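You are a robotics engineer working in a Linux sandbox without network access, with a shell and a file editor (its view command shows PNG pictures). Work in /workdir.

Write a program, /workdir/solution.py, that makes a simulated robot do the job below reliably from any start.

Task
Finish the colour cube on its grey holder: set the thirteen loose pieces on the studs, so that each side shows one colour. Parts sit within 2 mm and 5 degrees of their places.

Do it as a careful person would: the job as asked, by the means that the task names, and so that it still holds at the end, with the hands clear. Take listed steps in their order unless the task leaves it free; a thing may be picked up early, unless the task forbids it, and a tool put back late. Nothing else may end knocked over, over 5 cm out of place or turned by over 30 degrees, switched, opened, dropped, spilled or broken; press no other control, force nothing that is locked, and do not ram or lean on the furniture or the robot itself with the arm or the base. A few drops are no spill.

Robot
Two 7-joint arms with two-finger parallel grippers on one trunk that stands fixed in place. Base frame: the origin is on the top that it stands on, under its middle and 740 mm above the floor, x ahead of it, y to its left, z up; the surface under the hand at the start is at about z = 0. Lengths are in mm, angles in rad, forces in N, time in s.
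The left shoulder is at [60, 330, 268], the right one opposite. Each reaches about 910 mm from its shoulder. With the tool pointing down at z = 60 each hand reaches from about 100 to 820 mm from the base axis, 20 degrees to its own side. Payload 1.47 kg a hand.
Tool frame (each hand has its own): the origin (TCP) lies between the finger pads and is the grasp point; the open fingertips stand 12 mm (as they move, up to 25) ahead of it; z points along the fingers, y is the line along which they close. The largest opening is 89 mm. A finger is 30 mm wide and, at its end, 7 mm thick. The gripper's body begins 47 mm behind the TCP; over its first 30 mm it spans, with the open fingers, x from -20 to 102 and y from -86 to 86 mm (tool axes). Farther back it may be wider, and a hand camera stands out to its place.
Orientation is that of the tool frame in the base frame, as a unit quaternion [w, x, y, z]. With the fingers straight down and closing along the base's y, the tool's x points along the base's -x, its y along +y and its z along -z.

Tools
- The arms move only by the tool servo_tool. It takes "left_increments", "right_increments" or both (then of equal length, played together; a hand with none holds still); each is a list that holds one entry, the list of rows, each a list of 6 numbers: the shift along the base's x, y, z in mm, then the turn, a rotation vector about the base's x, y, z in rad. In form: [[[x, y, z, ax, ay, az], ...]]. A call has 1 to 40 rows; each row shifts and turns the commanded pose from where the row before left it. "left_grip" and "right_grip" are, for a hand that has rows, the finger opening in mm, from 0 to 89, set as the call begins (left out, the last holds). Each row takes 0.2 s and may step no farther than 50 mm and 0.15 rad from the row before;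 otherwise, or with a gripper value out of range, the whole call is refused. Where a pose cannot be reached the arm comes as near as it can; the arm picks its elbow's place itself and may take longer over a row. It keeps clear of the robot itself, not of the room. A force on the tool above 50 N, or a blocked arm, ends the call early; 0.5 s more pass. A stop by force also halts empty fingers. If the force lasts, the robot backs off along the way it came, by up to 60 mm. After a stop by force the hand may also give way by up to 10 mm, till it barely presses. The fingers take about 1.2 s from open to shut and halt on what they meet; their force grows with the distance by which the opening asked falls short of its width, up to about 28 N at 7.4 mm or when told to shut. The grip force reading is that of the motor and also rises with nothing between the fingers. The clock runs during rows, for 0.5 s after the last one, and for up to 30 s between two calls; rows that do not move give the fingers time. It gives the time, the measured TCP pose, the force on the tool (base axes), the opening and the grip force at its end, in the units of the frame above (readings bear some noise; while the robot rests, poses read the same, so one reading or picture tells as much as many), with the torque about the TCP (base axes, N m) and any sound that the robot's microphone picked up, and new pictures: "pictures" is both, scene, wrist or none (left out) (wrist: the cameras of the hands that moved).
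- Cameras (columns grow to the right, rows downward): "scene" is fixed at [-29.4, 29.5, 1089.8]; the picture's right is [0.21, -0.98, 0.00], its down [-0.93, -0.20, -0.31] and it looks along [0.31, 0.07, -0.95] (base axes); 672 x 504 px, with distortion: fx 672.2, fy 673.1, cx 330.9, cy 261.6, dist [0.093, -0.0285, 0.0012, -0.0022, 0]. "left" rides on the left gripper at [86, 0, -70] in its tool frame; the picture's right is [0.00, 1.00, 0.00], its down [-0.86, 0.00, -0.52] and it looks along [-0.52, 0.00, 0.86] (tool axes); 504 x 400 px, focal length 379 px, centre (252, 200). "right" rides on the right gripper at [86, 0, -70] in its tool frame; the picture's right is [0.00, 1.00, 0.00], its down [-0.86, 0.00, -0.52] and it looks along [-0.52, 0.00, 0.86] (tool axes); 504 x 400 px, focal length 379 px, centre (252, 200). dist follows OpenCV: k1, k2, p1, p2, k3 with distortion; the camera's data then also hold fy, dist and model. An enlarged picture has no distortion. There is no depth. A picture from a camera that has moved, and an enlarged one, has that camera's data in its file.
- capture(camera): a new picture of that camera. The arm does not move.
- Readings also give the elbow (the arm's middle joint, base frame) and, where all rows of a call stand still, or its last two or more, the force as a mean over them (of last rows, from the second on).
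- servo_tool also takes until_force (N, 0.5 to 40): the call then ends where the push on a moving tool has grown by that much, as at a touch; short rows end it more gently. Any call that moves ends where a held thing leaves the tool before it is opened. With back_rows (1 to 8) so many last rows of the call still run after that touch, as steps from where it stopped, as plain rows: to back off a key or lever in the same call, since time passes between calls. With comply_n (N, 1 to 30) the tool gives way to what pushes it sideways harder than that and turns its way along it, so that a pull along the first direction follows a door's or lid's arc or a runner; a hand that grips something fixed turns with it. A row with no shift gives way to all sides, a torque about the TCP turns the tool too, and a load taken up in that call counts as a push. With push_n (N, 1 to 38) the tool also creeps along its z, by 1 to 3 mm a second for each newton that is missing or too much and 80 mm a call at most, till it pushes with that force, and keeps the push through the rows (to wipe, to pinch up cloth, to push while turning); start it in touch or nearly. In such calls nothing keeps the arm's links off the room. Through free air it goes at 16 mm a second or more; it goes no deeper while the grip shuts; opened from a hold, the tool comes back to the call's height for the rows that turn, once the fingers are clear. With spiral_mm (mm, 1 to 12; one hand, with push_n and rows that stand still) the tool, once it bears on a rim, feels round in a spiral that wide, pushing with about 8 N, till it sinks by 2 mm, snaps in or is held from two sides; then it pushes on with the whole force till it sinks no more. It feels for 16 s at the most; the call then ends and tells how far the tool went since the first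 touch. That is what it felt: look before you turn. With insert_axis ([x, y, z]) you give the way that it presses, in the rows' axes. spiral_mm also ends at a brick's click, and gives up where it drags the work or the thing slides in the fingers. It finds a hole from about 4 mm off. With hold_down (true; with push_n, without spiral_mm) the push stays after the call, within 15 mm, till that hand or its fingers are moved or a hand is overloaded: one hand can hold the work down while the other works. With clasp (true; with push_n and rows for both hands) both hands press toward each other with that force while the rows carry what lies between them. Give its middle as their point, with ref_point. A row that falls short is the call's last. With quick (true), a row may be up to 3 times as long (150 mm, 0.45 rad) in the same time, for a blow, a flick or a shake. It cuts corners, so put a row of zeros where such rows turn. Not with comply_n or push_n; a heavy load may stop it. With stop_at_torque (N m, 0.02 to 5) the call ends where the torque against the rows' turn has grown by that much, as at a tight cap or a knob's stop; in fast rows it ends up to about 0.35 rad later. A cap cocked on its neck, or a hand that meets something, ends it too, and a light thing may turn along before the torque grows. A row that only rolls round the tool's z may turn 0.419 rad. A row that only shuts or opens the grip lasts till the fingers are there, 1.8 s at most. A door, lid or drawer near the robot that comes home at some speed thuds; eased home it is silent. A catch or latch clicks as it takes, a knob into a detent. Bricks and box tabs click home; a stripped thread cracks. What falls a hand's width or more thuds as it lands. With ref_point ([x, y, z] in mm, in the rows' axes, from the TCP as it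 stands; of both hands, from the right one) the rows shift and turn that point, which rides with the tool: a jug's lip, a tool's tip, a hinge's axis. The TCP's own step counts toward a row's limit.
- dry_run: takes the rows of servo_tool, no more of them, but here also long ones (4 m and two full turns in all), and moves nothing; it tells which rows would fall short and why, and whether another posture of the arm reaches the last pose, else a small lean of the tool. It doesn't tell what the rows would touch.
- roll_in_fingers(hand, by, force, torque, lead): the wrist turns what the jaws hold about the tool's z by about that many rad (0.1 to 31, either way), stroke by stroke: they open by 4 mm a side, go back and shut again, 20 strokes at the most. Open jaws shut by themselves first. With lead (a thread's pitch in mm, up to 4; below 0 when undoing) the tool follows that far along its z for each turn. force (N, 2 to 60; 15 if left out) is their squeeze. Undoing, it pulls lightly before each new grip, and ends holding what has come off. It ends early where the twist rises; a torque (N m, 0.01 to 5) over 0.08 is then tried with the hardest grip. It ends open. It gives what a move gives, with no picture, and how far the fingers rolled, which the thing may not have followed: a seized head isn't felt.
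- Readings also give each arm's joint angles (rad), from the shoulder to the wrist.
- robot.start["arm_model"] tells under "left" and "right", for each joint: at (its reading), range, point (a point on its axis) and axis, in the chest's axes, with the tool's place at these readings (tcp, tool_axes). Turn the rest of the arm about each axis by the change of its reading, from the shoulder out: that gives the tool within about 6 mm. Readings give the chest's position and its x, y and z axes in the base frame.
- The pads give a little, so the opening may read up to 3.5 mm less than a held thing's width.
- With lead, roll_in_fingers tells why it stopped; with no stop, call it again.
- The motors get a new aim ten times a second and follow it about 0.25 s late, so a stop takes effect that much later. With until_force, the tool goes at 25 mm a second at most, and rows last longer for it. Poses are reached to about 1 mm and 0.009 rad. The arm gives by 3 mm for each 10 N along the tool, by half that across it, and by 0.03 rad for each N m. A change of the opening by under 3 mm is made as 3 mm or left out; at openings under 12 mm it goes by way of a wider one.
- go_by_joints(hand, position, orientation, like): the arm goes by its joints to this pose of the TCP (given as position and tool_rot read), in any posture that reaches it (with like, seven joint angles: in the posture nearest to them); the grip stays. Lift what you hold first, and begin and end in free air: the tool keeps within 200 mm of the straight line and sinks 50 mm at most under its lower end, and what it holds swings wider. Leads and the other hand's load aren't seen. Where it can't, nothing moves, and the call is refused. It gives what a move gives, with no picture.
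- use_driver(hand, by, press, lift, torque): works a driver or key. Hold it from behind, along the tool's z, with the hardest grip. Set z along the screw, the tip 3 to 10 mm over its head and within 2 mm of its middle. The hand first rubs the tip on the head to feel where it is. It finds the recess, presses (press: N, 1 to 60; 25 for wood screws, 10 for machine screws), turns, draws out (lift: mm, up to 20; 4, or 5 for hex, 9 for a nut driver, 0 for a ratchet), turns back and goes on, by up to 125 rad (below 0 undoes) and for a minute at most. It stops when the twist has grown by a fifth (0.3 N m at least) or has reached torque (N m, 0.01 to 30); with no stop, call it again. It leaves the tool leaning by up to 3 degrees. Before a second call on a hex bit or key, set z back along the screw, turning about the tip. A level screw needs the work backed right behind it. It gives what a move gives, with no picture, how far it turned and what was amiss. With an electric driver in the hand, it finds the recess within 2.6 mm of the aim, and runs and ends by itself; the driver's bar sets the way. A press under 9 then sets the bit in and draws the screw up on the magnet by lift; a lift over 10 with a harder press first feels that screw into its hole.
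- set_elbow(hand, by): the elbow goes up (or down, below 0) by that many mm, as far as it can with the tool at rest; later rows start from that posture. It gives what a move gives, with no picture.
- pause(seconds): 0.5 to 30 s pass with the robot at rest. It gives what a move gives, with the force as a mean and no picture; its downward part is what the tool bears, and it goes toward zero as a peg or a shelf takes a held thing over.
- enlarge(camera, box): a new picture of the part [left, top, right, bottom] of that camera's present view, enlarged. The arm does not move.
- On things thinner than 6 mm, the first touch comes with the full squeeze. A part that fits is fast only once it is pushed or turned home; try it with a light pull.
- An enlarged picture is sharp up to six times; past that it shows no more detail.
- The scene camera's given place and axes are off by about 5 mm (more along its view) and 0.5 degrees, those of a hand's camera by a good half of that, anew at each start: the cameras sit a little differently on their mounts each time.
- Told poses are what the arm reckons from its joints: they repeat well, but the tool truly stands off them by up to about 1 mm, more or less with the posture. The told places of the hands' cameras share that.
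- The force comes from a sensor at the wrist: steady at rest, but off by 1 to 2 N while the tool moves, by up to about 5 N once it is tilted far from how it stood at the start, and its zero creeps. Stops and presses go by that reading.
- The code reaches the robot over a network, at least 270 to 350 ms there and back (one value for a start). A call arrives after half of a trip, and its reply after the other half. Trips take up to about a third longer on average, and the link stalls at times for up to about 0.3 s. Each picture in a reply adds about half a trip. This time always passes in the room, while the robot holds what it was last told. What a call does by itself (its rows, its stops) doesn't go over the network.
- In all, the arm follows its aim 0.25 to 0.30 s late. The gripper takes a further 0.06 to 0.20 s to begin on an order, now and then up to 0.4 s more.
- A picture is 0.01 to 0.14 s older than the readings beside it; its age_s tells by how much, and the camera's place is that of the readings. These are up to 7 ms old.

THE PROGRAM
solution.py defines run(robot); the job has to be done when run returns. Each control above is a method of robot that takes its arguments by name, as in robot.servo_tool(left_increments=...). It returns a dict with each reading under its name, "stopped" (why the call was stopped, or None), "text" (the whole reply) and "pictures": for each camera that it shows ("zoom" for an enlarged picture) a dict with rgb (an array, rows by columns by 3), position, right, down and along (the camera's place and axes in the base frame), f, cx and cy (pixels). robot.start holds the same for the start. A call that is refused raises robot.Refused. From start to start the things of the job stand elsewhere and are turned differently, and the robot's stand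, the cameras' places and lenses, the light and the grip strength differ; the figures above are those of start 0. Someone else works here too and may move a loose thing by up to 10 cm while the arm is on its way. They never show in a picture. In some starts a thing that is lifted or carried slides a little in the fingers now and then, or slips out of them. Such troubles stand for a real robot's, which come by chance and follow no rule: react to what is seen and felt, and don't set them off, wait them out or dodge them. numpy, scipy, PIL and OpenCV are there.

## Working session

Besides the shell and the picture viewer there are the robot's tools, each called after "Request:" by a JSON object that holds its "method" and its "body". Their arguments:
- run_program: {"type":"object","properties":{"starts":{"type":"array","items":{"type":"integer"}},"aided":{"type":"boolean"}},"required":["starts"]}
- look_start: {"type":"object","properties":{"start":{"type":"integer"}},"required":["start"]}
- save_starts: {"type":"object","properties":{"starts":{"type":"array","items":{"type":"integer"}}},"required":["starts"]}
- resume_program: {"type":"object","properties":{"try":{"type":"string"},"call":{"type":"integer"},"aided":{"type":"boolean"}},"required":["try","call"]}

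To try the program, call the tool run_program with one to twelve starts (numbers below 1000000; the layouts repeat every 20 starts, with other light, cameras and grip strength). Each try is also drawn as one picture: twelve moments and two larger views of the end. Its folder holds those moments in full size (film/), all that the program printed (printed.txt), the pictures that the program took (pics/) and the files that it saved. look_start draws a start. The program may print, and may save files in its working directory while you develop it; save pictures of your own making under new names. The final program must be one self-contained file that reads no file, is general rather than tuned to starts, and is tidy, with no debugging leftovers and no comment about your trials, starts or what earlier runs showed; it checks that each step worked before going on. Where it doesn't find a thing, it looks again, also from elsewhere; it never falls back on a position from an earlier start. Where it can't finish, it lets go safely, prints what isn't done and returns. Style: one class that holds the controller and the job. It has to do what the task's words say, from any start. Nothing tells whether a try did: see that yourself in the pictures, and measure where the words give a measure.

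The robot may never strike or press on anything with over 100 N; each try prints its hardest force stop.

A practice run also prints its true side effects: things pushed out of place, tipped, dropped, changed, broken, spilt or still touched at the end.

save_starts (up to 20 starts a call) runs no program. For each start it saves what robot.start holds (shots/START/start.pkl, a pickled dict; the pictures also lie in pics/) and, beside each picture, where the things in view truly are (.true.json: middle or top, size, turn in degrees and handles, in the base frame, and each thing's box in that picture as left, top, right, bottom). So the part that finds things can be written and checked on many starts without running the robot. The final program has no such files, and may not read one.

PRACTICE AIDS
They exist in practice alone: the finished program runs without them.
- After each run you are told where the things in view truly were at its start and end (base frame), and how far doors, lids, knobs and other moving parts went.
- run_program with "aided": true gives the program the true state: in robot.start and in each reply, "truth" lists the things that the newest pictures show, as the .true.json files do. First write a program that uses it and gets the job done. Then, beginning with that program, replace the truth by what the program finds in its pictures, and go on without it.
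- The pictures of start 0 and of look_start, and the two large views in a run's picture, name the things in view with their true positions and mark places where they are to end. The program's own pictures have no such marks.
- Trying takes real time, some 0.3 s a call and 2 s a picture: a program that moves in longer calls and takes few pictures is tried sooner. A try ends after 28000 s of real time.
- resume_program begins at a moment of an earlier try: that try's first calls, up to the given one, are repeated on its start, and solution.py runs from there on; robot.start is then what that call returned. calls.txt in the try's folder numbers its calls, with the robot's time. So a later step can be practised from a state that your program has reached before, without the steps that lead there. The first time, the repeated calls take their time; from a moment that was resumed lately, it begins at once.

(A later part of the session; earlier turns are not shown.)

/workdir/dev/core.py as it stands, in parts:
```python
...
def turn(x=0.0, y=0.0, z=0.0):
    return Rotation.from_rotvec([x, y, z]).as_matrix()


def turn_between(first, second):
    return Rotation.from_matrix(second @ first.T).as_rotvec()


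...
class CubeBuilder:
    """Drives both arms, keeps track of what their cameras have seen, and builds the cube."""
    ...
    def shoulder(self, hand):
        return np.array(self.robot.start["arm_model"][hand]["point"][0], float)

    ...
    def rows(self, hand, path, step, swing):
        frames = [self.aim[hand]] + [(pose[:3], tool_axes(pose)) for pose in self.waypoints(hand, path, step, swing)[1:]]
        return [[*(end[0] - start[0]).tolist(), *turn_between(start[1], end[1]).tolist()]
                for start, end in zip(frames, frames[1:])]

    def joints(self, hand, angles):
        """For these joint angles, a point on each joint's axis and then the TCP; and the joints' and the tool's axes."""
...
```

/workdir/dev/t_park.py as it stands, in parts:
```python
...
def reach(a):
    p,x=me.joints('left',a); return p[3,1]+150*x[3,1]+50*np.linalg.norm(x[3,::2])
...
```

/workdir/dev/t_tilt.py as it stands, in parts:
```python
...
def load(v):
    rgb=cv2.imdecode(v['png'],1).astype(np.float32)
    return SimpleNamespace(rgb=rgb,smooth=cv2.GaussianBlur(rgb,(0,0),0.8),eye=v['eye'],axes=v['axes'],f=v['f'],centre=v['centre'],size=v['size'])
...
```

```bash
cd /workdir && python3 - <<'E'
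import pickle,numpy as np
M,free,start=pickle.load(open('runs/015_start1/moves.pkl','rb'))
np.set_printoptions(precision=2,suppress=True,linewidth=200)
print(np.array(start['arm_model']['right']['range']).T)
print(np.array(start['arm_model']['right']['point']))
for m in M:
    if 153<=m['n']<=200: print(m['n'],m['name'][:5],m['hand'],m['who'][:3],np.array(m['pos']),np.array(m['after']),m['stopped'])
E
grep -h " dry " runs/01[345]*/trace.txt | cut -c1-260 | sed -E 's/^\[[0-9 ]+\] //' | cut -c1-200 | sort | uniq -c | sort -rn | head -30
```

```text
[[-3.05 -2.02 -3.05 -0.05 -3.05 -1.66 -3.05]
 [ 3.05  2.06  3.05  3.16  3.05  3.11  3.05]]
[[  60.  -330.     0. ]
 [  60.  -330.     0. ]
 [   8.1 -506.7  227.9]
 [  52.  -489.6  251.2]
 [ 339.4 -287.9  256.5]
 [ 339.4 -287.9  256.5]
 [ 396.9 -238.1  159.5]]
153 servo right ['grip', 'pick', 'handle'] [ 189.2 -425.3   37.2] [-0.26 -0.16 -0.24  2.87 -0.19  0.98 -0.07] None
155 servo right ['move', 'travel', 'set_down'] [ 299.3 -331.6   57.3] [ 0.    0.02 -0.01  2.58 -0.    1.09  0.  ] None
156 servo right ['move', 'set_down', 'handle'] [ 299.4 -332.1   37.4] [ 0.    0.08 -0.01  2.58 -0.    1.02  0.  ] stopped in row 16 (right hand): the force on the tool changed by as much as was asked; the commanded pose now lies on the row's line, as far along as the tool got
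157 servo right ['grip', 'set_down', 'handle'] [ 299.4 -332.1   37.4] [ 0.    0.08 -0.01  2.58 -0.    1.02  0.  ] None
158 servo right ['move', 'set_down', 'handle'] [ 321.7 -332.1   76.2] [ 0.    0.04 -0.01  2.48  0.    1.17 -0.01] None
160 servo right ['move', 'swing', 'survey'] [ 322.3 -332.7  225.8] [-0.   -0.23 -0.01  2.27  0.    1.64 -0.  ] None
161 go_by right ['swing', 'survey', 'advance'] [ 419.4 -109.6  280. ] [ 0.55 -0.19 -0.    2.09 -0.    1.24  0.55] None
162 servo right ['grip', 'survey', 'advance'] [ 419.4 -109.4  280. ] [ 0.55 -0.19 -0.    2.09 -0.    1.24  0.55] None
166 go_by right ['swing', 'travel', 'pick'] [ 285.3 -333.6  224.7] [-0.03 -0.92  0.01  2.76  0.01  1.3  -1.59] None
167 go_by right ['swing', 'travel', 'pick'] [ 285.7 -333.5  225. ] [-0.02 -0.92  0.01  2.76  0.01  1.3  -0.02] None
168 go_by right ['swing', 'park', 'use'] [ 360.7 -329.9  360.5] [-0.02 -0.59  0.01  2.19  0.01  1.54 -0.01] None
170 servo left ['move', 'travel', 'pick'] [358.8 331.9 358.4] [ 0.32 -0.61 -0.22  2.2  -0.13  1.55  0.15] stopped in row 1 (left hand): the arm was blocked (forearm on something outside); the commanded pose is now the measured one
171 go_by left ['swing', 'park', 'use'] [360.  329.8 359.7] [ 0.01 -0.59  0.    2.2  -0.01  1.54  0.01] None
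172 go_by right ['swing', 'travel', 'pick'] [ 289.9 -332.9  225. ] [-0.02 -0.9   0.01  2.75  0.01  1.29 -0.02] None
173 go_by right ['swing', 'travel', 'pick'] [ 285.5 -337.2  224.5] [-0.06 -0.92  0.02  2.76  0.02  1.3   1.52] None
175 servo right ['move', 'travel', 'pick'] [ 284.8 -329.6   78.6] [ 0.61 -0.81 -0.8   3.03 -0.73  0.89 -1.06] None
177 servo right ['move', 'pick', 'handle'] [ 283.3 -328.    56.7] [ 0.62 -0.69 -0.85  3.05 -0.78  0.75 -1.05] None
178 servo right ['move', 'pick', 'handle'] [ 282.8 -328.3   33.7] [ 0.65 -0.54 -0.92  3.06 -0.83  0.59 -1.03] None
179 servo right ['grip', 'pick', 'handle'] [ 282.7 -328.3   33.8] [ 0.65 -0.54 -0.92  3.06 -0.83  0.59 -1.03] None
180 servo right ['move', 'swing', 'travel'] [ 282.8 -327.9  225. ] [ 0.68 -1.08 -0.5   2.74 -0.44  1.44 -1.08] None
181 go_by right ['swing', 'travel', 'set_down'] [ 287.7 -332.5  224.4] [-0.01 -0.9  -0.    2.75 -0.    1.3   0.  ] None
182 go_by right ['swing', 'travel', 'set_down'] [ 286.7 -329.9  225.3] [ 0.02 -0.91 -0.01  2.75 -0.01  1.3  -0.68] None
183 go_by right ['swing', 'travel', 'set_down'] [ 287.1 -334.4  224.9] [-0.03 -0.91  0.01  2.75  0.01  1.3   0.68] None
184 go_by right ['swing', 'travel', 'set_down'] [ 284.7 -328.4  224.7] [ 0.03 -0.93 -0.02  2.76 -0.02  1.31 -1.36] None
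185 go_by right ['swing', 'travel', 'set_down'] [ 284.5 -336.3  224.6] [-0.02 -0.93 -0.01  2.76 -0.    1.31  1.38] None
187 servo right ['move', 'travel', 'set_down'] [ 281.2 -328.1   54.7] [ 0.57 -0.67 -0.8   3.07 -0.74  0.72 -1.6 ] None
188 servo right ['move', 'set_down', 'handle'] [ 282.4 -328.3   33.7] [ 0.61 -0.53 -0.88  3.07 -0.79  0.57 -1.57] stopped in row 17 (right hand): the force on the tool changed by as much as was asked; the commanded pose now lies on the row's line, as far along as the tool got
189 servo right ['grip', 'set_down', 'handle'] [ 282.3 -328.4   33.6] [ 0.62 -0.53 -0.88  3.07 -0.79  0.57 -1.57] None
190 servo right ['move', 'set_down', 'handle'] [ 282.3 -327.8   78.4] [ 0.58 -0.8  -0.75  3.04 -0.69  0.87 -1.6 ] None
192 servo right ['move', 'swing', 'travel'] [ 281.7 -328.6  224.7] [ 0.65 -1.06 -0.48  2.74 -0.42  1.43 -1.63] None
193 go_by right ['swing', 'travel', 'pick'] [ 283.9 -331.4  224.7] [-0.01 -0.93  0.01  2.76  0.    1.31 -2.1 ] None
194 go_by right ['swing', 'travel', 'pick'] [ 284.1 -331.4  224.5] [ 0.   -0.93 -0.    2.76 -0.    1.31 -0.52] None
195 go_by right ['swing', 'park', 'use'] [ 360.2 -330.3  360.4] [-0.   -0.59  0.    2.19  0.    1.54  0.  ] None
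196 go_by left ['swing', 'park', 'use'] [359.9 330.  359.7] [ 0.01 -0.59 -0.    2.2  -0.01  1.54  0.01] None
198 servo right ['move', 'travel', 'pick'] [ 297.1 -354.4   74.4] [-0.21 -0.3  -0.08  2.82  0.28  0.9   0.56] None
200 servo right ['move', 'pick', 'handle'] [ 294.3 -347.5   52.8] [-0.19 -0.24 -0.07  2.85  0.32  0.8   0.54] None
      3 dry ['travel', 'pick', 'handle'] left hand would fall short: row 12, 13, 14 (row 12: the arm would meet the other arm; short by 8.0 mm and 0.122 rad; no clear posture reaches the last pose from here; 
      2 dry ['travel', 'pick', 'handle'] right hand would fall short: row 22, 23 (row 22: the arm would meet the other arm; short by 37.0 mm and 0.0 rad; another posture of the arm reaches the last pose)
      2 dry ['travel', 'pick', 'handle'] right hand would fall short: row 21, 22, 23, 24 (row 21: the arm would meet the other arm; short by 23.0 mm and 0.052 rad; another posture of the arm reaches the last 
      2 dry ['travel', 'pick', 'handle'] right hand would fall short: row 21, 22, 23, 24 (row 21: the arm would meet the other arm; short by 23.0 mm and 0.0 rad; another posture of the arm reaches the last po
      2 dry ['travel', 'pick', 'handle'] right hand would fall short: row 21, 22 (row 21: the arm would meet the other arm; short by 11.0 mm and 0.017 rad; another posture of the arm reaches the last pose)
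      2 dry ['travel', 'pick', 'handle'] left hand would fall short: row 8, 10 (row 8: the arm would meet the other arm; short by 18.0 mm and 0.017 rad; no clear posture reaches the last pose from here; it do
      2 dry ['travel', 'pick', 'handle'] left hand would fall short: row 7, 8, 9, 10 (row 7: the arm would meet the other arm; short by 17.0 mm and 0.105 rad; no clear posture reaches the last pose from here;
      1 dry ['travel', 'set_down', 'handle'] left hand would fall short: row 17, 18, 19 (row 17: the arm would meet the robot's body; short by 10.0 mm and 0.105 rad; no clear posture reaches the last pose fro
      1 dry ['travel', 'pick', 'handle'] right hand would fall short: row 9, 10, 11, 12, 13, 14 (row 9: the arm would meet the other arm; short by 23.0 mm and 0.14 rad; no clear posture reaches the last pose 
      1 dry ['travel', 'pick', 'handle'] right hand would fall short: row 8, 9, 10, 11, 12, 13 (row 8: the arm would meet the other arm; short by 12.0 mm and 0.07 rad; no clear posture reaches the last pose f
      1 dry ['travel', 'pick', 'handle'] right hand would fall short: row 26, 27, 28 (row 26: the arm would meet the other arm; short by 24.0 mm and 0.0 rad; no clear posture reaches the last pose from here; 
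      1 dry ['travel', 'pick', 'handle'] right hand would fall short: row 24, 25, 26, 27, 28 (row 24: the arm would meet the other arm; short by 8.0 mm and 0.017 rad; no clear posture reaches the last pose fr
      1 dry ['travel', 'pick', 'handle'] right hand would fall short: row 22, 23, 24 (row 22: the arm would meet the other arm; short by 32.0 mm and 0.052 rad; another posture of the arm reaches the last pose
      1 dry ['travel', 'pick', 'handle'] right hand would fall short: row 22, 23 (row 22: the arm would meet the other arm; short by 7.0 mm and 0.035 rad; another posture of the arm reaches the last pose)
      1 dry ['travel', 'pick', 'handle'] right hand would fall short: row 21, 22, 23, 24 (row 21: the arm would meet the other arm; short by 9.0 mm and 0.035 rad; no clear posture reaches the last pose from h
      1 dry ['travel', 'pick', 'handle'] right hand would fall short: row 21, 22, 23, 24 (row 21: the arm would meet the other arm; short by 24.0 mm and 0.052 rad; another posture of the arm reaches the last 
      1 dry ['travel', 'pick', 'handle'] right hand would fall short: row 21, 22, 23, 24 (row 21: the arm would meet the other arm; short by 24.0 mm and 0.0 rad; another posture of the arm reaches the last po
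      1 dry ['travel', 'pick', 'handle'] right hand would fall short: row 21, 22, 23, 24 (row 21: the arm would meet the other arm; short by 15.0 mm and 0.017 rad; no clear posture reaches the last pose from 
      1 dry ['travel', 'pick', 'handle'] right hand would fall short: row 21, 22, 23 (row 21: the arm would meet the other arm; short by 18.0 mm and 0.087 rad; another posture of the arm reaches the last pose
      1 dry ['travel', 'pick', 'handle'] right hand would fall short: row 20, 21, 22, 23, 24 (row 20: the arm would meet the other arm; short by 10.0 mm and 0.14 rad; no clear posture reaches the last pose fr
      1 dry ['travel', 'pick', 'handle'] right hand would fall short: row 2 (row 2: the arm would meet the robot's body; short by 13.0 mm and 0.0 rad; no clear posture reaches the last pose from here; it does
      1 dry ['travel', 'pick', 'handle'] right hand would fall short: row 16, 17, 18, 19, 20 (row 16: the arm would meet the other arm; short by 17.0 mm and 0.209 rad; another posture of the arm reaches the l
      1 dry ['travel', 'pick', 'handle'] right hand would fall short: row 14, 15, 16, 17, 18, 19 (row 14: the arm would meet the other arm; short by 20.0 mm and 0.227 rad; no clear posture reaches the last po
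      1 dry ['travel', 'pick', 'handle'] right hand would fall short: row 13, 14, 15, 16 (row 13: the arm would meet the other arm; short by 18.0 mm and 0.122 rad; no clear posture reaches the last pose from 
      1 dry ['travel', 'pick', 'handle'] right hand would fall short: row 13, 14, 15, 16 (row 13: the arm would meet the other arm; short by 11.0 mm and 0.035 rad; no clear posture reaches the last pose from 
      1 dry ['travel', 'pick', 'handle'] right hand would fall short: row 13, 14, 15 (row 13: the arm would meet the other arm; short by 22.0 mm and 0.157 rad; another posture of the arm reaches the last pose
      1 dry ['travel', 'pick', 'handle'] right hand would fall short: row 12, 13, 14, 15, 16 (row 12: the arm would meet the other arm; short by 6.0 mm and 0.07 rad; no clear posture reaches the last pose fro
      1 dry ['travel', 'pick', 'handle'] right hand would fall short: row 12, 13, 14, 15, 16 (row 12: the arm would meet the other arm; short by 28.0 mm and 0.07 rad; no clear posture reaches the last pose fr
      1 dry ['travel', 'pick', 'handle'] right hand would fall short: row 12 (row 12: the arm would meet the robot's body; short by 13.0 mm and 0.0 rad; no clear posture reaches the last pose from here; it do
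      1 dry ['travel', 'pick', 'handle'] right hand would fall short: row 11, 12, 13 (row 11: the arm would meet the other arm; short by 7.0 mm and 0.017 rad; no clear posture reaches the last pose from here)
```

```bash
cd /workdir && cat > dev/t_elbow.py <<'E'
import pickle,numpy as np,glob,sys
sys.path.insert(0,'dev'); import core as C
from types import SimpleNamespace
np.set_printoptions(precision=2,suppress=True,linewidth=220)
out=[]
for d in sorted(glob.glob('runs/01[3-9]_start*'))+sorted(glob.glob('runs/02*_start*')):
    try: M,free,start=pickle.load(open(d+'/moves.pkl','rb'))
    except Exception as e: continue
    me=C.CubeBuilder.__new__(C.CubeBuilder); me.robot=SimpleNamespace(start=start)
    for m in M:
        if m['name']!='servo_tool': continue
        h=m['hand']; rows=np.array(m['k'][h+'_increments'][0],float)
        if np.abs(rows[:,:3]).sum()<30: continue
        q=np.array(m['before'],float); P,A=me.joints(h,q); pos=P[7].copy(); ax=A[7:].T.copy(); Q=[q]; reach=[]; other=[]
        for r in rows:
            pos=pos+r[:3]; ax=C.turn(*r[3:])@ax
            for _ in range(1):
                P,A=me.joints(h,q); J=np.c_[np.cross(A[:7],P[7]-P[:7]),200*A[:7]].T
                q=q+np.linalg.lstsq(J,np.r_[pos-P[7],200*C.turn_between(A[7:].T,ax)],rcond=1e-2)[0]
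            Q.append(q); w=pos-247*ax[:,2]; reach.append(np.linalg.norm((w-me.shoulder(h))[:2])); other.append(np.linalg.norm((w-me.shoulder(h)*[1,-1,1])[:2]))
        Pa,_=me.joints(h,np.array(m['after'])); Pf,_=me.joints(h,q)
        if m['stopped'] and 'blocked' not in m['stopped']: continue
        out.append(dict(d=d[5:],n=m['n'],h=h,who=m['who'][1:3],dev=np.linalg.norm(Pa[3]-Pf[3]),dy=Pa[3,1]-Pf[3,1],reach=min(reach),other=min(other),pos=pos,before=np.array(m['before']),fore=q,after=np.array(m['after']),qmax=np.abs(Q).max(0),rows=len(rows)))
pickle.dump(out,open('dev/elbow.pkl','wb'))
dev=np.array([o['dev'] for o in out]); print(len(dev),np.percentile(dev,[50,90,99,99.5,100]))
for o in sorted(out,key=lambda o:-o['dev'])[:45]: print(o['d'],o['n'],o['h'][0],o['who'][1],round(o['dev']),round(o['dy']),'reach',round(o['reach']),'oth',round(o['other']),o['pos'].round(),'F',o['fore'],'A',o['after'])
E
python3 dev/t_elbow.py
```

```text
2596 [  1.51   4.67  19.18  37.76 430.62]
015_start1 170 l pick 431 296 reach 298 oth 226 [ 286. -333.   86.] F [ 0.93  1.12  0.72  0.89 -0.66  1.32  1.48] A [ 0.32 -0.61 -0.22  2.2  -0.13  1.55  0.15]
014_start9 533 l survey 333 -48 reach 228 oth 439 [229.  63. 225.] F [ 0.97 -0.94  0.64  3.01 -0.79  0.74  1.83] A [-0.68  0.94  2.48  2.92 -1.46  1.77  2.24]
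015_start1 856 l pick 293 -112 reach 314 oth 359 [495.  92.  88.] F [ 0.54  0.72  0.51  2.03  1.59 -1.16 -0.56] A [-1.06 -1.03  1.89  2.44  0.45  0.19  1.1 ]
015_start1 692 l set_down 260 104 reach 264 oth 170 [309.  54.  55.] F [-0.53 -0.81  2.2   2.75  1.48 -0.23  0.26] A [ 0.52  0.02  0.6   2.76 -1.8   0.74  2.68]
014_start12 509 l set_down 249 71 reach 249 oth 333 [306. 171.  85.] F [-0.24 -1.06  1.63  2.84  0.5   0.69  1.47] A [ 0.08 -0.26  1.    2.8  -0.81  0.84  2.43]
015_start7 114 l set_down 193 192 reach 222 oth 680 [282. 320.  54.] F [-0.5  -0.68  0.79  3.07  0.73  0.73  1.61] A [ 0.46 -0.6  -0.6   3.08 -0.55  0.65  2.43]
014_start10 449 r set_down 152 -135 reach 336 oth 503 [ 335. -139.   55.] F [-0.84 -0.24  1.55  2.75  0.43  0.49 -0.31] A [-1.32  0.26  1.85  2.71 -0.49  0.56  0.36]
014_start10 160 l set_down 123 35 reach 244 oth 289 [325. 208.  54.] F [-0.6  -0.93  1.79  2.73  0.26  0.71  1.83] A [-0.73 -0.54  1.76  2.73 -0.39  0.74  2.32]
014_start9 126 l pick 109 19 reach 291 oth 130 [ 190. -336.   88.] F [ 1.56  0.91 -0.31  1.13  0.27  1.14  1.82] A [ 0.97  1.02  0.75  1.11 -0.67  1.24  2.24]
015_start10 326 r survey 64 62 reach 214 oth 729 [ 319. -186.  224.] F [ 0.35 -0.99 -0.36  3.    0.67  0.86 -1.6 ] A [ 0.12 -0.92 -0.14  2.97  0.89  1.   -1.76]
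013_start2 391 r place 63 -25 reach 439 oth 194 [262.  67. 149.] F [-0.26  0.1   1.38  2.26 -0.13  0.86 -1.94] A [-0.37  0.32  1.52  2.24 -0.41  0.92 -1.74]
013_start11 475 r park 52 48 reach 466 oth 215 [ 67. 176. 226.] F [1.28 0.01 0.16 2.09 0.39 0.92 1.8 ] A [1.28 0.19 0.19 2.21 0.47 0.63 1.68]
014_start12 354 r travel 44 -44 reach 378 oth 549 [504. -28. 225.] F [ 0.21  0.03  0.16  2.27 -1.79 -0.2   1.63] A [-1.4   0.17  1.92  2.43 -0.69  0.09  0.51]
015_start1 243 r pick 38 -30 reach 225 oth 701 [ 285. -338.   79.] F [-0.67 -0.86  0.84  3.04  0.77  0.93  1.  ] A [-0.59 -0.76  0.72  3.03  0.65  0.85  1.08]
014_start11 248 l place 37 9 reach 416 oth 162 [209. -60. 149.] F [-0.63  0.26  1.86  2.35 -0.32  0.89 -1.69] A [-0.51  0.38  1.77  2.35 -0.47  0.93 -1.57]
015_start9 126 l pick 37 3 reach 292 oth 134 [ 194. -337.   87.] F [ 1.16  0.93  0.37  1.12 -0.32  1.15  2.09] A [ 0.99  1.03  0.71  1.07 -0.63  1.24  2.21]
013_start11 285 l place 34 8 reach 418 oth 164 [210. -61. 149.] F [-0.6   0.26  1.84  2.35 -0.33  0.89 -1.68] A [-0.5   0.38  1.76  2.34 -0.47  0.93 -1.58]
014_start12 515 l survey 25 9 reach 335 oth 357 [280. 159. 225.] F [ 0.21 -0.66  0.93  2.59 -0.31  1.28  1.99] A [ 0.29 -0.59  0.87  2.58 -0.38  1.31  2.06]
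015_start7 179 r set_down 25 -20 reach 276 oth 419 [ 338. -204.   51.] F [ 1.87 -0.59 -2.1   2.58  0.54  0.91 -2.52] A [ 1.8  -0.66 -2.04  2.59  0.43  0.87 -2.43]
015_start7 226 l check 24 -17 reach 404 oth 424 [343. -13. 146.] F [-0.85 -0.15  1.71  2.27  0.19  0.86 -0.04] A [-0.83 -0.24  1.67  2.26  0.3   0.89 -0.12]
015_start15 134 l pick 22 13 reach 422 oth 251 [144. -94.  88.] F [ 0.33  0.33  1.05  2.36 -0.47  0.71  1.31] A [ 0.24  0.26  1.13  2.35 -0.35  0.72  1.23]
015_start1 992 r handle 22 -18 reach 246 oth 608 [ 285. -319.   56.] F [-0.38 -0.59  0.89  3.03  0.21  0.66  1.78] A [-0.31 -0.54  0.77  3.03  0.07  0.65  1.87]
014_start10 482 r inspect 20 11 reach 514 oth 348 [337. 120. 164.] F [-1.86 -0.26  2.85  1.91  0.09  0.98 -0.62] A [-1.61 -0.3   2.58  1.9   0.19  1.   -0.69]
014_start10 470 r inspect 20 11 reach 514 oth 347 [336. 121. 164.] F [-1.88 -0.26  2.88  1.91  0.09  0.97 -0.62] A [-1.63 -0.29  2.6   1.91  0.18  0.99 -0.68]
015_start7 128 r pick 20 6 reach 298 oth 224 [284. 317.  87.] F [ 0.95  0.98  0.53  1.07 -0.47  1.2   0.97] A [ 1.05  0.95  0.34  1.07 -0.29  1.17  0.9 ]
015_start14 695 l travel 19 -9 reach 362 oth 299 [240. 111. 225.] F [ 0.45 -0.41  1.03  2.51 -0.55  1.46  2.29] A [ 0.33 -0.46  1.13  2.51 -0.52  1.43  2.25]
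015_start9 189 l pick 19 -5 reach 295 oth 178 [ 237. -356.   87.] F [-1.58 -1.13  2.55  0.81  0.54  1.32  2.56] A [-1.51 -1.21  2.28  0.76  0.81  1.4   2.49]
014_start10 619 r inspect 18 -4 reach 419 oth 344 [256.  40. 164.] F [-0.65  0.42  1.81  2.31 -0.5   1.   -1.68] A [-0.61  0.48  1.78  2.3  -0.56  1.03 -1.63]
013_start2 412 r inspect 18 -4 reach 398 oth 308 [207.  40. 165.] F [-0.64  0.5   1.92  2.37 -0.56  1.02 -1.51] A [-0.6   0.56  1.89  2.37 -0.62  1.05 -1.46]
014_start9 528 l set_down 17 -15 reach 232 oth 366 [267.  56.  51.] F [-0.09 -1.19  1.92  2.99 -0.25 -0.13  2.06] A [-0.14 -1.22  1.72  2.88 -1.18 -0.12  2.78]
015_start1 947 l pick 15 -2 reach 291 oth 138 [ 193. -294.   87.] F [ 0.78  0.93  0.88  1.39 -0.73  1.16  2.11] A [ 0.83  0.88  0.78  1.41 -0.64  1.12  2.07]
014_start9 266 l pick 15 -11 reach 300 oth 512 [431.  23.  87.] F [-1.49 -0.44  2.14  2.16  0.51  0.81  1.4 ] A [-1.43 -0.49  2.07  2.15  0.59  0.84  1.35]
015_start9 525 l pick 15 -3 reach 287 oth 155 [ 189. -243.   87.] F [-1.11 -0.75  2.29  1.68  0.64  1.02  1.77] A [-1.06 -0.79  2.2   1.68  0.72  1.05  1.73]
015_start14 535 l pick 15 7 reach 256 oth 514 [242. 151.  87.] F [ 0.5  -0.55  0.34  2.97  0.26  0.71 -0.04] A [ 0.57 -0.52  0.25  2.96  0.2   0.7   0.01]
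015_start9 288 r set_down 14 -11 reach 246 oth 562 [ 232. -370.   53.] F [ 0.06 -0.41 -1.23  2.99  0.27  0.91 -2.5 ] A [ 0.14 -0.45 -1.3   2.99  0.26  0.9  -2.47]
014_start8 340 r inspect 14 11 reach 368 oth 394 [338. -89. 165.] F [-0.3  -0.46  0.96  2.48  0.46  0.99  1.92] A [-0.35 -0.5   1.02  2.48  0.5   1.    1.89]
013_start2 42 l calibrate 14 10 reach 304 oth 354 [294. 137. 260.] F [ 0.44 -0.62  0.2   2.49  0.12  1.27  2.14] A [ 0.52 -0.61  0.14  2.49  0.08  1.25  2.17]
015_start7 102 l pick 13 -5 reach 307 oth 360 [106.  26.  79.] F [ 1.04 -0.3   0.42  2.81  0.22  0.61  1.91] A [ 0.9  -0.31  0.56  2.8   0.29  0.63  1.87]
014_start10 801 r inspect 13 -4 reach 418 oth 345 [259.  40. 165.] F [-0.11 -0.24  1.15  2.33  0.28  0.92 -2.29] A [-0.06 -0.19  1.11  2.33  0.22  0.92 -2.24]
014_start16 20 r calibrate 13 -10 reach 351 oth 404 [ 335. -111.  260.] F [ 0.02 -0.51  0.55  2.35  0.27  1.25  1.98] A [ 0.1  -0.49  0.48  2.36  0.24  1.23  2.01]
014_start16 470 l place 12 5 reach 445 oth 388 [312. -36. 149.] F [-0.51  0.42  1.55  2.23 -0.52  0.97 -1.79] A [-0.5   0.47  1.56  2.23 -0.56  0.99 -1.75]
014_start17 537 r inspect 12 -10 reach 331 oth 438 [ 339. -140.  164.] F [-0.25 -0.54  0.81  2.58  0.46  1.    1.8 ] A [-0.19 -0.5   0.76  2.58  0.41  0.98  1.85]
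014_start10 674 r inspect 12 5 reach 403 oth 352 [339. -40. 165.] F [-0.74 -0.93  1.31  2.31  0.93  1.32  1.65] A [-0.74 -0.97  1.31  2.31  0.95  1.34  1.64]
014_start10 455 r inspect 12 -8 reach 334 oth 461 [418.  41. 165.] F [-1.32 -0.44  2.    1.95  0.47  1.04  0.47] A [-1.38 -0.41  2.08  1.95  0.41  1.02  0.5 ]
015_start7 215 l place 12 -8 reach 407 oth 213 [317.  13. 124.] F [-0.24 -0.12  1.13  2.42  0.15  0.77 -0.79] A [-0.37 -0.15  1.25  2.42  0.21  0.78 -0.83]
```

```bash
cd /workdir && grep -v -E "wall|overhang|^\[[0-9]+ [0-9]+\]    (move|swing|grip)" runs/015_start14/trace.txt | awk -F'[][ ]' '$2>=140 && $2<=345' | cut -c1-150 | head -110
```

```text
[142 230]    fit locate_cube q 0.96 [289.2 -10.1  -0.2] d [ 0.   0.2 -0.3] [ 0.1 -0.1  0. ]
[142 230]    fit seated q 1.0 [314.1 -34.9  54.8] d [-0.1  0.2 -0.4] [-0.1 -0.1  0.9]
[142 230] check (1, -1, 1) True stud [-0.2  0.2  3.4] yaw -89.0 tilt 0
[147 241]   examine [ 446.2 -202.    12.4] [ 448.6 -205.5   12.5] .,,PP,T,... 1.0 stud [-0.6  0.5  4.5] yaw -9.0 tilt 0
[150 247] pick ((-1, -1, 1), 'right', 2, None) [ 446.2 -202.    42.4] True [ 0.  0. 30.] 0
[152 255] STOP ['move', 'travel', 'place'] [296.3, -69.3, 135.4] stopped in row 34 (right hand): the held thing left the tool; the comm
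[152 255] place (-1, -1, 1) False
[153 256] lose [296.2 -69.4 144.9] None
[158 265]   examine [ 318.6 -143.    12.5] [ 318.8 -143.3   12.5] ,,,.,P 0.89 stud [-3.8 -1.7 -0.5] yaw 121.0 tilt 90
[159 265]   examine [ 494.9 -206.9   12.5] NONE q 0.5 edge [-116.9  -66.1   -0.5] yaw 66.0 tilt 0
[159 265] observed 11 known 10 of 11 chance 1.87
[162 274]   examine [ 318.8 -143.3   12.5] [ 320.3 -141.5   12.3] .,T,,.,PP 0.78 stud [-5.3 -3.5 -0.3] yaw 121.0 tilt 90
[163 274]   examine [ 501.1 -119.9   12.5] NONE q 0.3 corn [-69.1 167.9  -0.5] yaw 89.0 tilt 0
[163 274] observed 11 known 11 of 11 chance 1.75
[167 290]   examine [ 320.3 -141.5   12.3] [ 318.6 -143.8   13. ] .,T,.,.,PPP 0.94 stud [-3.6 -1.2 -1. ] yaw 121.0 tilt 90
[170 297] pick ((-1, -1, 1), 'left', 4, (0, 1.08)) [ 320.3 -141.5   41.3] True [ 0.  0. 29.] 0
[171 297] dry ['travel', 'set_down', 'handle'] left hand would fall short: row 17, 18, 19 (row 17: the arm would meet the robot's body; short by 10.0 
[173 300] REFUSED go_by_joints ['swing', 'travel', 'set_down'] it found no way there; nothing moved
[174 300] REFUSED go_by_joints ['swing', 'travel', 'set_down'] it found no way there; nothing moved
[180 313]   examine [237.5 149.1  12.5] [242.4 156.   12.6] P,,,,. 0.85 stud [-0.4  0.   4.4] yaw 144.0 tilt 0
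[180 313] set_down [275.8 202.1  51.8] True
[185 323]   examine [242.4 156.   12.6] [242.1 155.6  12. ] PP,,,.,.. 1.0 stud [-0.1  0.4  5. ] yaw 144.0 tilt 0
[185 323] observed 11 known 10 of 11 chance 1.31
[188 328]   examine [242.1 155.6  12. ] [242.8 156.2  11.9] PP,,.,..,... 1.0 stud [-0.8 -0.2  5.1] yaw 144.0 tilt 0
[189 328]   examine [ 93.2 293.2  12.5] NONE q 0.51 edge [ -17.2 -168.2   -0.5] yaw -95.0 tilt 0
[189 328] observed 11 known 10 of 11 chance 1.27
[192 334]   examine [242.8 156.2  11.9] [242.5 155.4  11.9] PP,,..,...,.... 1.0 stud [-0.5  0.6  5.1] yaw 144.0 tilt 0
[192 334] observed 11 known 10 of 11 chance 1.21
[195 339]   examine [242.5 155.4  11.9] [243.  157.5  12. ] PPP,,..,....,..... 1.0 stud [-1.  -1.5  5. ] yaw 144.0 tilt 0
[195 339] observed 11 known 10 of 11 chance 1.0
[197 343] observed 11 known 10 of 11 chance 0.98
[199 348] observed 11 known 10 of 11 chance 0.96
[203 354]   examine [243.  157.5  12. ] [242.4 155.9  12.3] PPP,,..,.....,...... 1.0 stud [-0.4  0.1  4.7] yaw 144.0 tilt 0
[206 360] pick (None, 'left', 1, (0, 0)) [246.2 155.2  34. ] True [-4.  0. 22.] 0
[212 370]   examine [235.9 148.1  12.5] [236.1 148.   12.6] ,,,.,. 0.98 stud [-0.1 -0.   4.4] yaw 134.0 tilt 0
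[212 370] set_down [238.6 145.1  78.8] True
[217 377]   examine [236.1 148.   12.6] [235.2 148.1  11.9] P,,,..,.. 1.0 stud [ 0.8 -0.1  5.1] yaw 134.0 tilt 0
[217 377] observed 11 known 10 of 11 chance 0.95
[220 383]   examine [235.2 148.1  11.9] [237.3 147.9  11.9] P,,.,...,... 1.0 stud [-1.3  0.1  5.1] yaw 134.0 tilt 0
[221 383]   examine [ 501.8 -209.9   12.5] NONE q 0.44 edge [-123.8  -63.1   -0.5] yaw 66.0 tilt 0
[222 383]   examine [502.  -62.   12.5] NONE q 0.44 corn [-70.  110.   -0.5] yaw 89.0 tilt 0
[222 383] observed 11 known 10 of 11 chance 0.95
[225 391]   examine [237.3 147.9  11.9] [236. 148.  12.] P,,..,....,.... 1.0 stud [ 0. -0.  5.] yaw 134.0 tilt 0
[225 391] observed 11 known 10 of 11 chance 0.95
[228 396]   examine [236. 148.  12.] [235.8 147.2  12.2] PP,,..,....,..... 0.83 stud [0.2 0.8 4.8] yaw 134.0 tilt 0
[229 396]   examine [500.5 188.7  12.5] NONE q 0.35 corn [ -68.5 -140.7   -0.5] yaw 89.0 tilt 0
[230 396]   examine [500.7  70.   12.5] NONE q 0.31 corn [-68.7 -22.   -0.5] yaw 89.0 tilt 0
[230 396] observed 11 known 10 of 11 chance 0.94
[232 404] observed 11 known 10 of 11 chance 0.93
[235 410]   examine [ 502.5 -163.3   12.5] NONE q 0.15 edge [-124.5 -109.7   -0.5] yaw 66.0 tilt 0
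[235 410] observed 11 known 10 of 11 chance 0.93
[239 416]   examine [235.8 147.2  12.2] [236.  147.9  12.5] PP,,...,....,...... 1.0 stud [0.  0.1 4.5] yaw 134.0 tilt 0
[242 422] pick (None, 'left', 0, (0, 0)) [233.  144.4  34.2] True [-4.  0. 22.] 0
[248 434]   examine [236.7 147.8  12.5] [236.7 148.   12.6] ,,,.,. 1.0 stud [-0.7 -0.   4.4] yaw -136.0 tilt 0
[248 434] set_down [239.  145.4  79.7] True
[253 442]   examine [236.7 148.   12.6] [235.7 148.3  12. ] .,,,..,.. 1.0 stud [ 0.3 -0.3  5. ] yaw -136.0 tilt 0
[254 442]   examine [ 510.2 -156.3   12.5] NONE q 0.48 edge [-132.2 -116.7   -0.5] yaw 66.0 tilt 0
[254 442] observed 11 known 10 of 11 chance 0.93
[257 450]   examine [235.7 148.3  12. ] [236.8 147.8  12.1] .,,T,...,... 1.0 stud [-0.8  0.2  4.9] yaw -136.0 tilt 0
[258 450]   examine [ 503.3 -102.9   12.5] NONE q 0.45 corn [-71.3 150.9  -0.5] yaw 89.0 tilt 0
[258 450] observed 11 known 10 of 11 chance 0.93
[261 456]   examine [236.8 147.8  12.1] [236.4 147.5  12.2] ..,,T,....,.... 0.94 stud [-0.4  0.5  4.8] yaw -136.0 tilt 0
[261 456] observed 11 known 10 of 11 chance 0.93
[264 460]   examine [236.4 147.5  12.2] [236.1 147.7  12.1] ...,,T,.....,..... 1.0 stud [-0.1  0.3  4.9] yaw -136.0 tilt 0
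[265 460]   examine [500.1  86.7  12.5] NONE q 0.46 corn [-68.1 -38.7  -0.5] yaw 89.0 tilt 0
[266 460]   examine [500.   60.8  12.5] NONE q 0.39 corn [-68.  -12.8  -0.5] yaw 89.0 tilt 0
[266 460] observed 11 known 10 of 11 chance 0.93
[269 469]   examine [236.1 147.7  12.1] [236.6 147.2  12.2] ...,,TT,.....,...... 0.98 stud [-0.6  0.8  4.8] yaw -136.0 tilt 0
[269 469] observed 11 known 10 of 11 chance 0.93
[272 479] observed 11 known 10 of 11 chance 0.93
[274 484] observed 11 known 10 of 11 chance 0.93
[277 491]   examine [236.6 147.2  12.2] [236.9 148.3  13. ] ...,,TT,......,....... 0.98 stud [-0.9 -0.3  4. ] yaw -136.0 tilt 0
[280 497] pick (None, 'right', 0, (0, 0)) [239.3 144.3  34.2] True [-4.  0. 22.] 0
[297 542]   examine [ 285.3 -285.3   12.5] [ 285.3 -283.9   12.3] ,,,.,. 1.0 stud [-0.3 -0.1  4.7] yaw -158.0 tilt 0
[297 542] set_down [ 286.2 -288.9   79.3] True
[302 549]   examine [ 285.3 -283.9   12.3] [ 283.7 -284.5   11.9] .,,,..,.. 1.0 stud [1.3 0.5 5.1] yaw -158.0 tilt 0
[303 549]   examine [ 265.  -698.1   12.5] NONE q 0.63 stud [ 20.  414.1   4.5] yaw -158.0 tilt 0
[303 549] observed 11 known 10 of 11 chance 0.9
[306 556]   examine [ 283.7 -284.5   11.9] [ 285.5 -282.7   12. ] ..,P,,..,... 0.87 stud [-0.5 -1.3  5. ] yaw -158.0 tilt 0
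[307 556]   examine [ 516.7 -141.6   12.5] NONE q 0.43 edge [-138.7 -131.4   -0.5] yaw 66.0 tilt 0
[307 556] observed 11 known 10 of 11 chance 0.9
[310 564]   examine [ 285.5 -282.7   12. ] [ 284.5 -283.4   12. ] ..,P,,...,.... 1.0 stud [ 0.5 -0.6  5. ] yaw -158.0 tilt 0
[310 564] observed 11 known 10 of 11 chance 0.89
[313 571]   examine [ 284.5 -283.4   12. ] [ 285.5 -284.4   12.1] ...,PP,,...,..... 0.87 stud [-0.5  0.4  4.9] yaw -158.0 tilt 0
[313 571] observed 11 known 10 of 11 chance 0.89
[316 575]   examine [ 265.2 -522.1   12.5] NONE q 0.56 stud [ 19.8 238.1   4.5] yaw -158.0 tilt 0
[317 575]   examine [  92.9 -293.4   12.5] NONE q 0.35 stud [192.1   9.4   4.5] yaw -158.0 tilt 0
[317 575] observed 11 known 10 of 11 chance 0.71
[320 582]   examine [ 499.3 -104.8   12.5] NONE q 0.43 corn [-67.3 152.8  -0.5] yaw 89.0 tilt 0
[320 582] observed 11 known 10 of 11 chance 0.71
[323 590]   examine [ 285.5 -284.4   12.1] [ 284.2 -283.4   12.5] ...,PP,,...,...... 0.96 stud [ 0.8 -0.6  4.5] yaw -158.0 tilt 0
[326 596] pick (None, 'right', 2, (0.35, 0.35)) [ 287.  -287.9   34.2] True [-4.  0. 22.] 0
[332 607]   examine [ 236.9 -236.9   12.5] [ 236.7 -236.7   12.7] ,,,,. 0.91 stud [ 0.3 -0.3  4.3] yaw -122.0 tilt 0
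[332 607] set_down [ 253.5 -247.    77.2] True
[337 616]   examine [ 236.7 -236.7   12.7] [ 236.7 -237.5   12.1] .,,,.,.. 0.98 stud [0.3 0.5 4.9] yaw -122.0 tilt 0
[337 616] observed 11 known 10 of 11 chance 0.71
[340 620]   examine [ 236.7 -237.5   12.1] [ 238.1 -237.2   12. ] ..,P,,.,... 0.98 stud [-1.1  0.2  5. ] yaw -122.0 tilt 0
[340 620] observed 11 known 10 of 11 chance 0.71
[343 626]   examine [ 238.1 -237.2   12. ] [ 236.7 -235.9   12. ] ..,P,T,..,.... 0.98 stud [ 0.3 -1.1  5. ] yaw -122.0 tilt 0
[344 626]   examine [ 106.6 -308.5   12.5] NONE q 0.35 stud [130.4  71.5   4.5] yaw -122.0 tilt 0
[344 626] observed 11 known 11 of 11 chance 0.69
```

```bash
cd /workdir && grep -v -E "wall|overhang|^\[[0-9]+ [0-9]+\]    (move|swing|grip)" runs/015_start15/trace.txt | awk -F'[][ ]' '($2>=140 && $2<=215) || $2>=695' | cut -c1-150 | head -80; grep -h "hardest press" runs/01[2345]*/trace.txt | grep leant | cut -c1-300
```

```text
[140 237] DROP at [ 31.1 -25.8 123.9] built 1
[142 241] place (1, -1, 1) False
[143 242] lose [320.1 -85.8 144.8] None
[148 249]   examine [-34.2 -35.6  12.5] NONE q 0.31 corn [173.2  59.6  -0.5] yaw 80.0 tilt 0
[148 249] observed 11 known 11 of 12 chance 1.39
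[151 255]   examine [ 459.3 -103.5   12.5] [ 459.3 -103.3   12.4] ,.,,,. 0.93 stud [ 0.7 -0.7  4.6] yaw -89.0 tilt 0
[151 255] observed 12 known 11 of 12 chance 1.2
[154 264]   examine [ 459.3 -103.3   12.4] [ 460.4 -103.8   12.2] ,..,.,,.. 0.87 stud [-0.4 -0.2  4.8] yaw -89.0 tilt 0
[154 264] observed 12 known 11 of 12 chance 1.14
[158 273]   examine [ 460.4 -103.8   12.2] [ 459.2 -104.1   12.1] B,..,.,T,... 1.0 stud [0.8 0.1 4.9] yaw -89.0 tilt 0
[158 273] observed 12 known 11 of 12 chance 0.98
[161 278]   examine [ 459.2 -104.1   12.1] [ 459.6 -105.    12.4] BB,..,.,T,.... 0.98 stud [0.4 1.  4.6] yaw -89.0 tilt 0
[161 278] observed 12 known 12 of 12 chance 0.97
[165 294]   examine [ 459.6 -105.    12.4] [ 459.5 -104.2   12.6] BB,..,..,T,..... 0.91 stud [0.5 0.2 4.4] yaw -89.0 tilt 0
[168 300] pick ((1, -1, 1), 'left', 2, (0, 0)) [ 455.6 -105.1   34.4] True [-4.  0. 22.] 0
[174 314]   examine [259.3 146.8  12.5] [259.7 146.4  12.6] ,,,.,. 1.0 stud [-0.7  0.6  4.4] yaw 48.0 tilt 0
[174 314] set_down [262.  144.2  79.7] True
[179 322]   examine [259.7 146.4  12.6] [259.4 146.1  12. ] T,,,..,.. 0.93 stud [-0.4  0.9  5. ] yaw 48.0 tilt 0
[179 322] observed 12 known 11 of 12 chance 0.96
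[182 328]   examine [259.4 146.1  12. ] [258.2 145.7  12.1] T,,.,...,... 1.0 stud [0.8 1.3 4.9] yaw 48.0 tilt 0
[182 328] observed 12 known 11 of 12 chance 0.96
[185 336]   examine [642.7 169.3  12.5] NONE q 0.39 stud [-279.7   -8.3    4.5] yaw -84.0 tilt 0
[186 336]   examine [706.7 345.   12.5] NONE q 0.4 corn [-353.7  -68.    -0.5] yaw 64.0 tilt 0
[186 336] observed 12 known 11 of 12 chance 0.95
[189 344]   examine [258.2 145.7  12.1] [259.7 146.8  12. ] TT,,.,....,.... 0.94 stud [-0.7  0.2  5. ] yaw 48.0 tilt 0
[190 344]   examine [556.3 172.7  12.5] NONE q 0.47 stud [-193.3  -11.7    4.5] yaw -84.0 tilt 0
[190 344] observed 12 known 11 of 12 chance 0.95
[193 351]   examine [259.7 146.8  12. ] [259.3 146.4  12.2] TT,,..,.....,..... 1.0 stud [-0.3  0.6  4.8] yaw 48.0 tilt 0
[193 351] observed 12 known 11 of 12 chance 0.93
[195 356] observed 12 known 11 of 12 chance 0.92
[197 361] observed 12 known 11 of 12 chance 0.91
[201 368]   examine [259.3 146.4  12.2] [259.7 146.8  12.6] TT,,..,......,...... 0.98 stud [-0.7  0.2  4.4] yaw 48.0 tilt 0
[204 374] pick (None, 'left', 2, (0, 0)) [262.3 143.7  34.2] True [-4.  0. 22.] 0
[210 385]   examine [259.5 148.1  12.5] [260.  147.7  12.7] ,,,.,. 0.98 stud [-0.   0.3  4.3] yaw 48.0 tilt 0
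[210 385] set_down [262.3 145.4  79.7] True
[215 392]   examine [260.  147.7  12.7] [259.5 147.2  12. ] ,,.,..,.. 1.0 stud [0.5 0.8 5. ] yaw 48.0 tilt 0
[215 392] observed 12 known 11 of 12 chance 0.91
[696 1300]    fit locate_cube q 0.67 [289.2 -60.4  -0.2] d [ 0.2 -0.4 -0.1] [-0.1 -0.1  0.2]
[696 1300]    fit seated q 1.0 [313.5 -34.9  54.7] d [-0.5  0.2 -0.6] [0.1 0.9 0.7]
[696 1300]    fit seated q 1.0 [314.1 -85.3  55.5] d [-0.3 -0.2  0. ] [-0.   1.1 -0.4]
[696 1300]    fit seated q 0.89 [288.9 -60.4  79.3] d [-0.3 -0.2 -1.1] [ 0.5 -1.5 -0.5]
[696 1300]    fit seated q 0.95 [312.6 -59.9  78.6] d [-1.6  0.1 -1.8] [ 0.1 -0.3  0.1]
[696 1300]    fit seated q 0.93 [312.5 -34.5  78.4] d [-1.5  0.4 -1.9] [-0.1 -0.6  0.5]
[696 1300]    fit seated q 0.89 [313.  -85.4  78.8] d [-1.3 -0.4 -1.7] [ 0.5 -0.9 -0.5]
[699 1305]    fit locate_cube q 0.71 [289.7 -60.5  -0.2] d [ 0.6 -0.6 -0.2] [-0.2  0.1  0. ]
[699 1305]    fit seated q 1.0 [314.8 -35.7  54.4] d [ 0.2 -0.5 -0.7] [-0.3  0.5 -0.4]
[699 1305]    fit seated q 0.93 [264.6 -36.1  54.8] d [-0.1 -0.6 -0.5] [-0.2 -0.1  0.5]
[699 1305]    fit seated q 1.0 [289.9 -61.1  79.5] d [ 0.1 -0.8 -0.8] [ 1.5  0.3 -0.2]
[699 1305]    fit seated q 0.95 [289.8 -36.6  78.7] d [ 0.1 -1.3 -1.5] [0.4 0.  0.4]
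[699 1305]    fit seated q 0.96 [315.  -36.2  78.6] d [ 0.3 -1.1 -1.5] [0.5 0.4 0.1]
[699 1305]    fit seated q 0.95 [264.2 -36.3  79.1] d [-0.5 -0.9 -1.1] [ 0.3 -0.1 -0.8]
[702 1315]    fit locate_cube q 0.69 [289.  -60.   -0.7] d [-0.  -0.  -0.6] [ 0.  -0.1  0.1]
[702 1315]    fit seated q 0.93 [264.2 -85.2  54.4] d [ 0.1  0.  -0.4] [0.3 0.5 0.1]
[702 1315]    fit seated q 1.0 [264.3 -35.5  54.2] d [ 0.6 -0.3 -0.6] [-0.4 -0.1 -1.1]
[702 1315]    fit seated q 0.96 [289.9 -60.2  78.8] d [ 1.  -0.2 -1. ] [0.  1.2 0.5]
[702 1315]    fit seated q 0.93 [265.  -60.3  78.5] d [ 1.1 -0.1 -1.2] [-0.1  0.9  0.4]
[702 1315]    fit seated q 0.95 [264.8 -85.3  78.4] d [ 0.7 -0.1 -1.4] [-0.   1.1  0. ]
[702 1315]    fit seated q 0.94 [264.6 -34.9  78.4] d [ 0.9  0.3 -1.4] [-0.6  0.9 -1.2]
[705 1319]    fit locate_cube q 0.7 [289.1 -59.3  -0.9] d [ 0.   0.7 -0.8] [ 0.2 -0.  -0.1]
[705 1319]    fit seated q 1.0 [314.1 -84.   54. ] d [-0.   0.3 -0.6] [0.1 0.2 0.3]
[705 1319]    fit seated q 1.0 [264.  -84.2  54.3] d [-0.1  0.2 -0.3] [ 0.2  0.1 -0.5]
[705 1319]    fit seated q 0.89 [289.3 -59.1  78.7] d [ 0.2  0.4 -1. ] [-1.3 -0.1  0.1]
[705 1319]    fit seated q 0.98 [289.3 -83.4  78.3] d [ 0.2  1.1 -1.2] [-0.6 -0.   0. ]
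[705 1319]    fit seated q 0.92 [314.2 -83.5  78.2] d [ 0.1  0.9 -1.4] [-0.7  0.1  0.3]
[705 1319]    fit seated q 0.92 [263.7 -83.7  78.3] d [-0.5  0.9 -1.3] [-1.  -0.4 -0.1]
[705 1319] inspect 12 of 13
[709 1325]    fit locate_cube q 0.8 [289.4 -59.7  -0.1] d [ 0.4  0.2 -0.1] [-0.  -0.   0.1]
[709 1325]    fit seated q 1.0 [313.4 -59.4  79.3] d [-1.   0.1 -1.2] [ 0.2 -0.3 -0. ]
[709 1325] check (1, 0, 2) True edge [-0.  -0.2 -0.5] yaw -90.0 tilt 0
[711 1330] palette [[-66.0, -79.0, 12.0], [-137.0, 11.0, -7.0], [-38.0, -30.0, -92.0], [-25.0, 61.0, 47.0], [-69.0, 20.0, -97.0], [0.0, 0.0, 0.0]]
[711 1330] END open [] pics 250 real 1135
[170 278]    move/travel/pick left [358.8, 331.9, 358.4] o 34.9 F [0.3, 0.5, 0.4] stopped in row 1 (left hand): the arm was blocked (forearm on something outside); the comm ['the left forearm leant on something, up to 94 N', 'hardest press of base, trunk or arm so far: 87 N']
[697 1315]    move/swing/survey left [274.4, 58.8, 224.3] o 34.9 F [0.2, -0.1, 0.5]  ['the left forearm leant on something, up to 39 N', 'hardest press of base, trunk or arm so far: 87 N']
[698 1317]    swing/survey/advance left [500.3, 209.7, 279.6] o 34.9 F [0.0, 0.0, 0.6]  ['the left forearm leant on something, up to 34 N', 'hardest press of base, trunk or arm so far: 87 N']
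```

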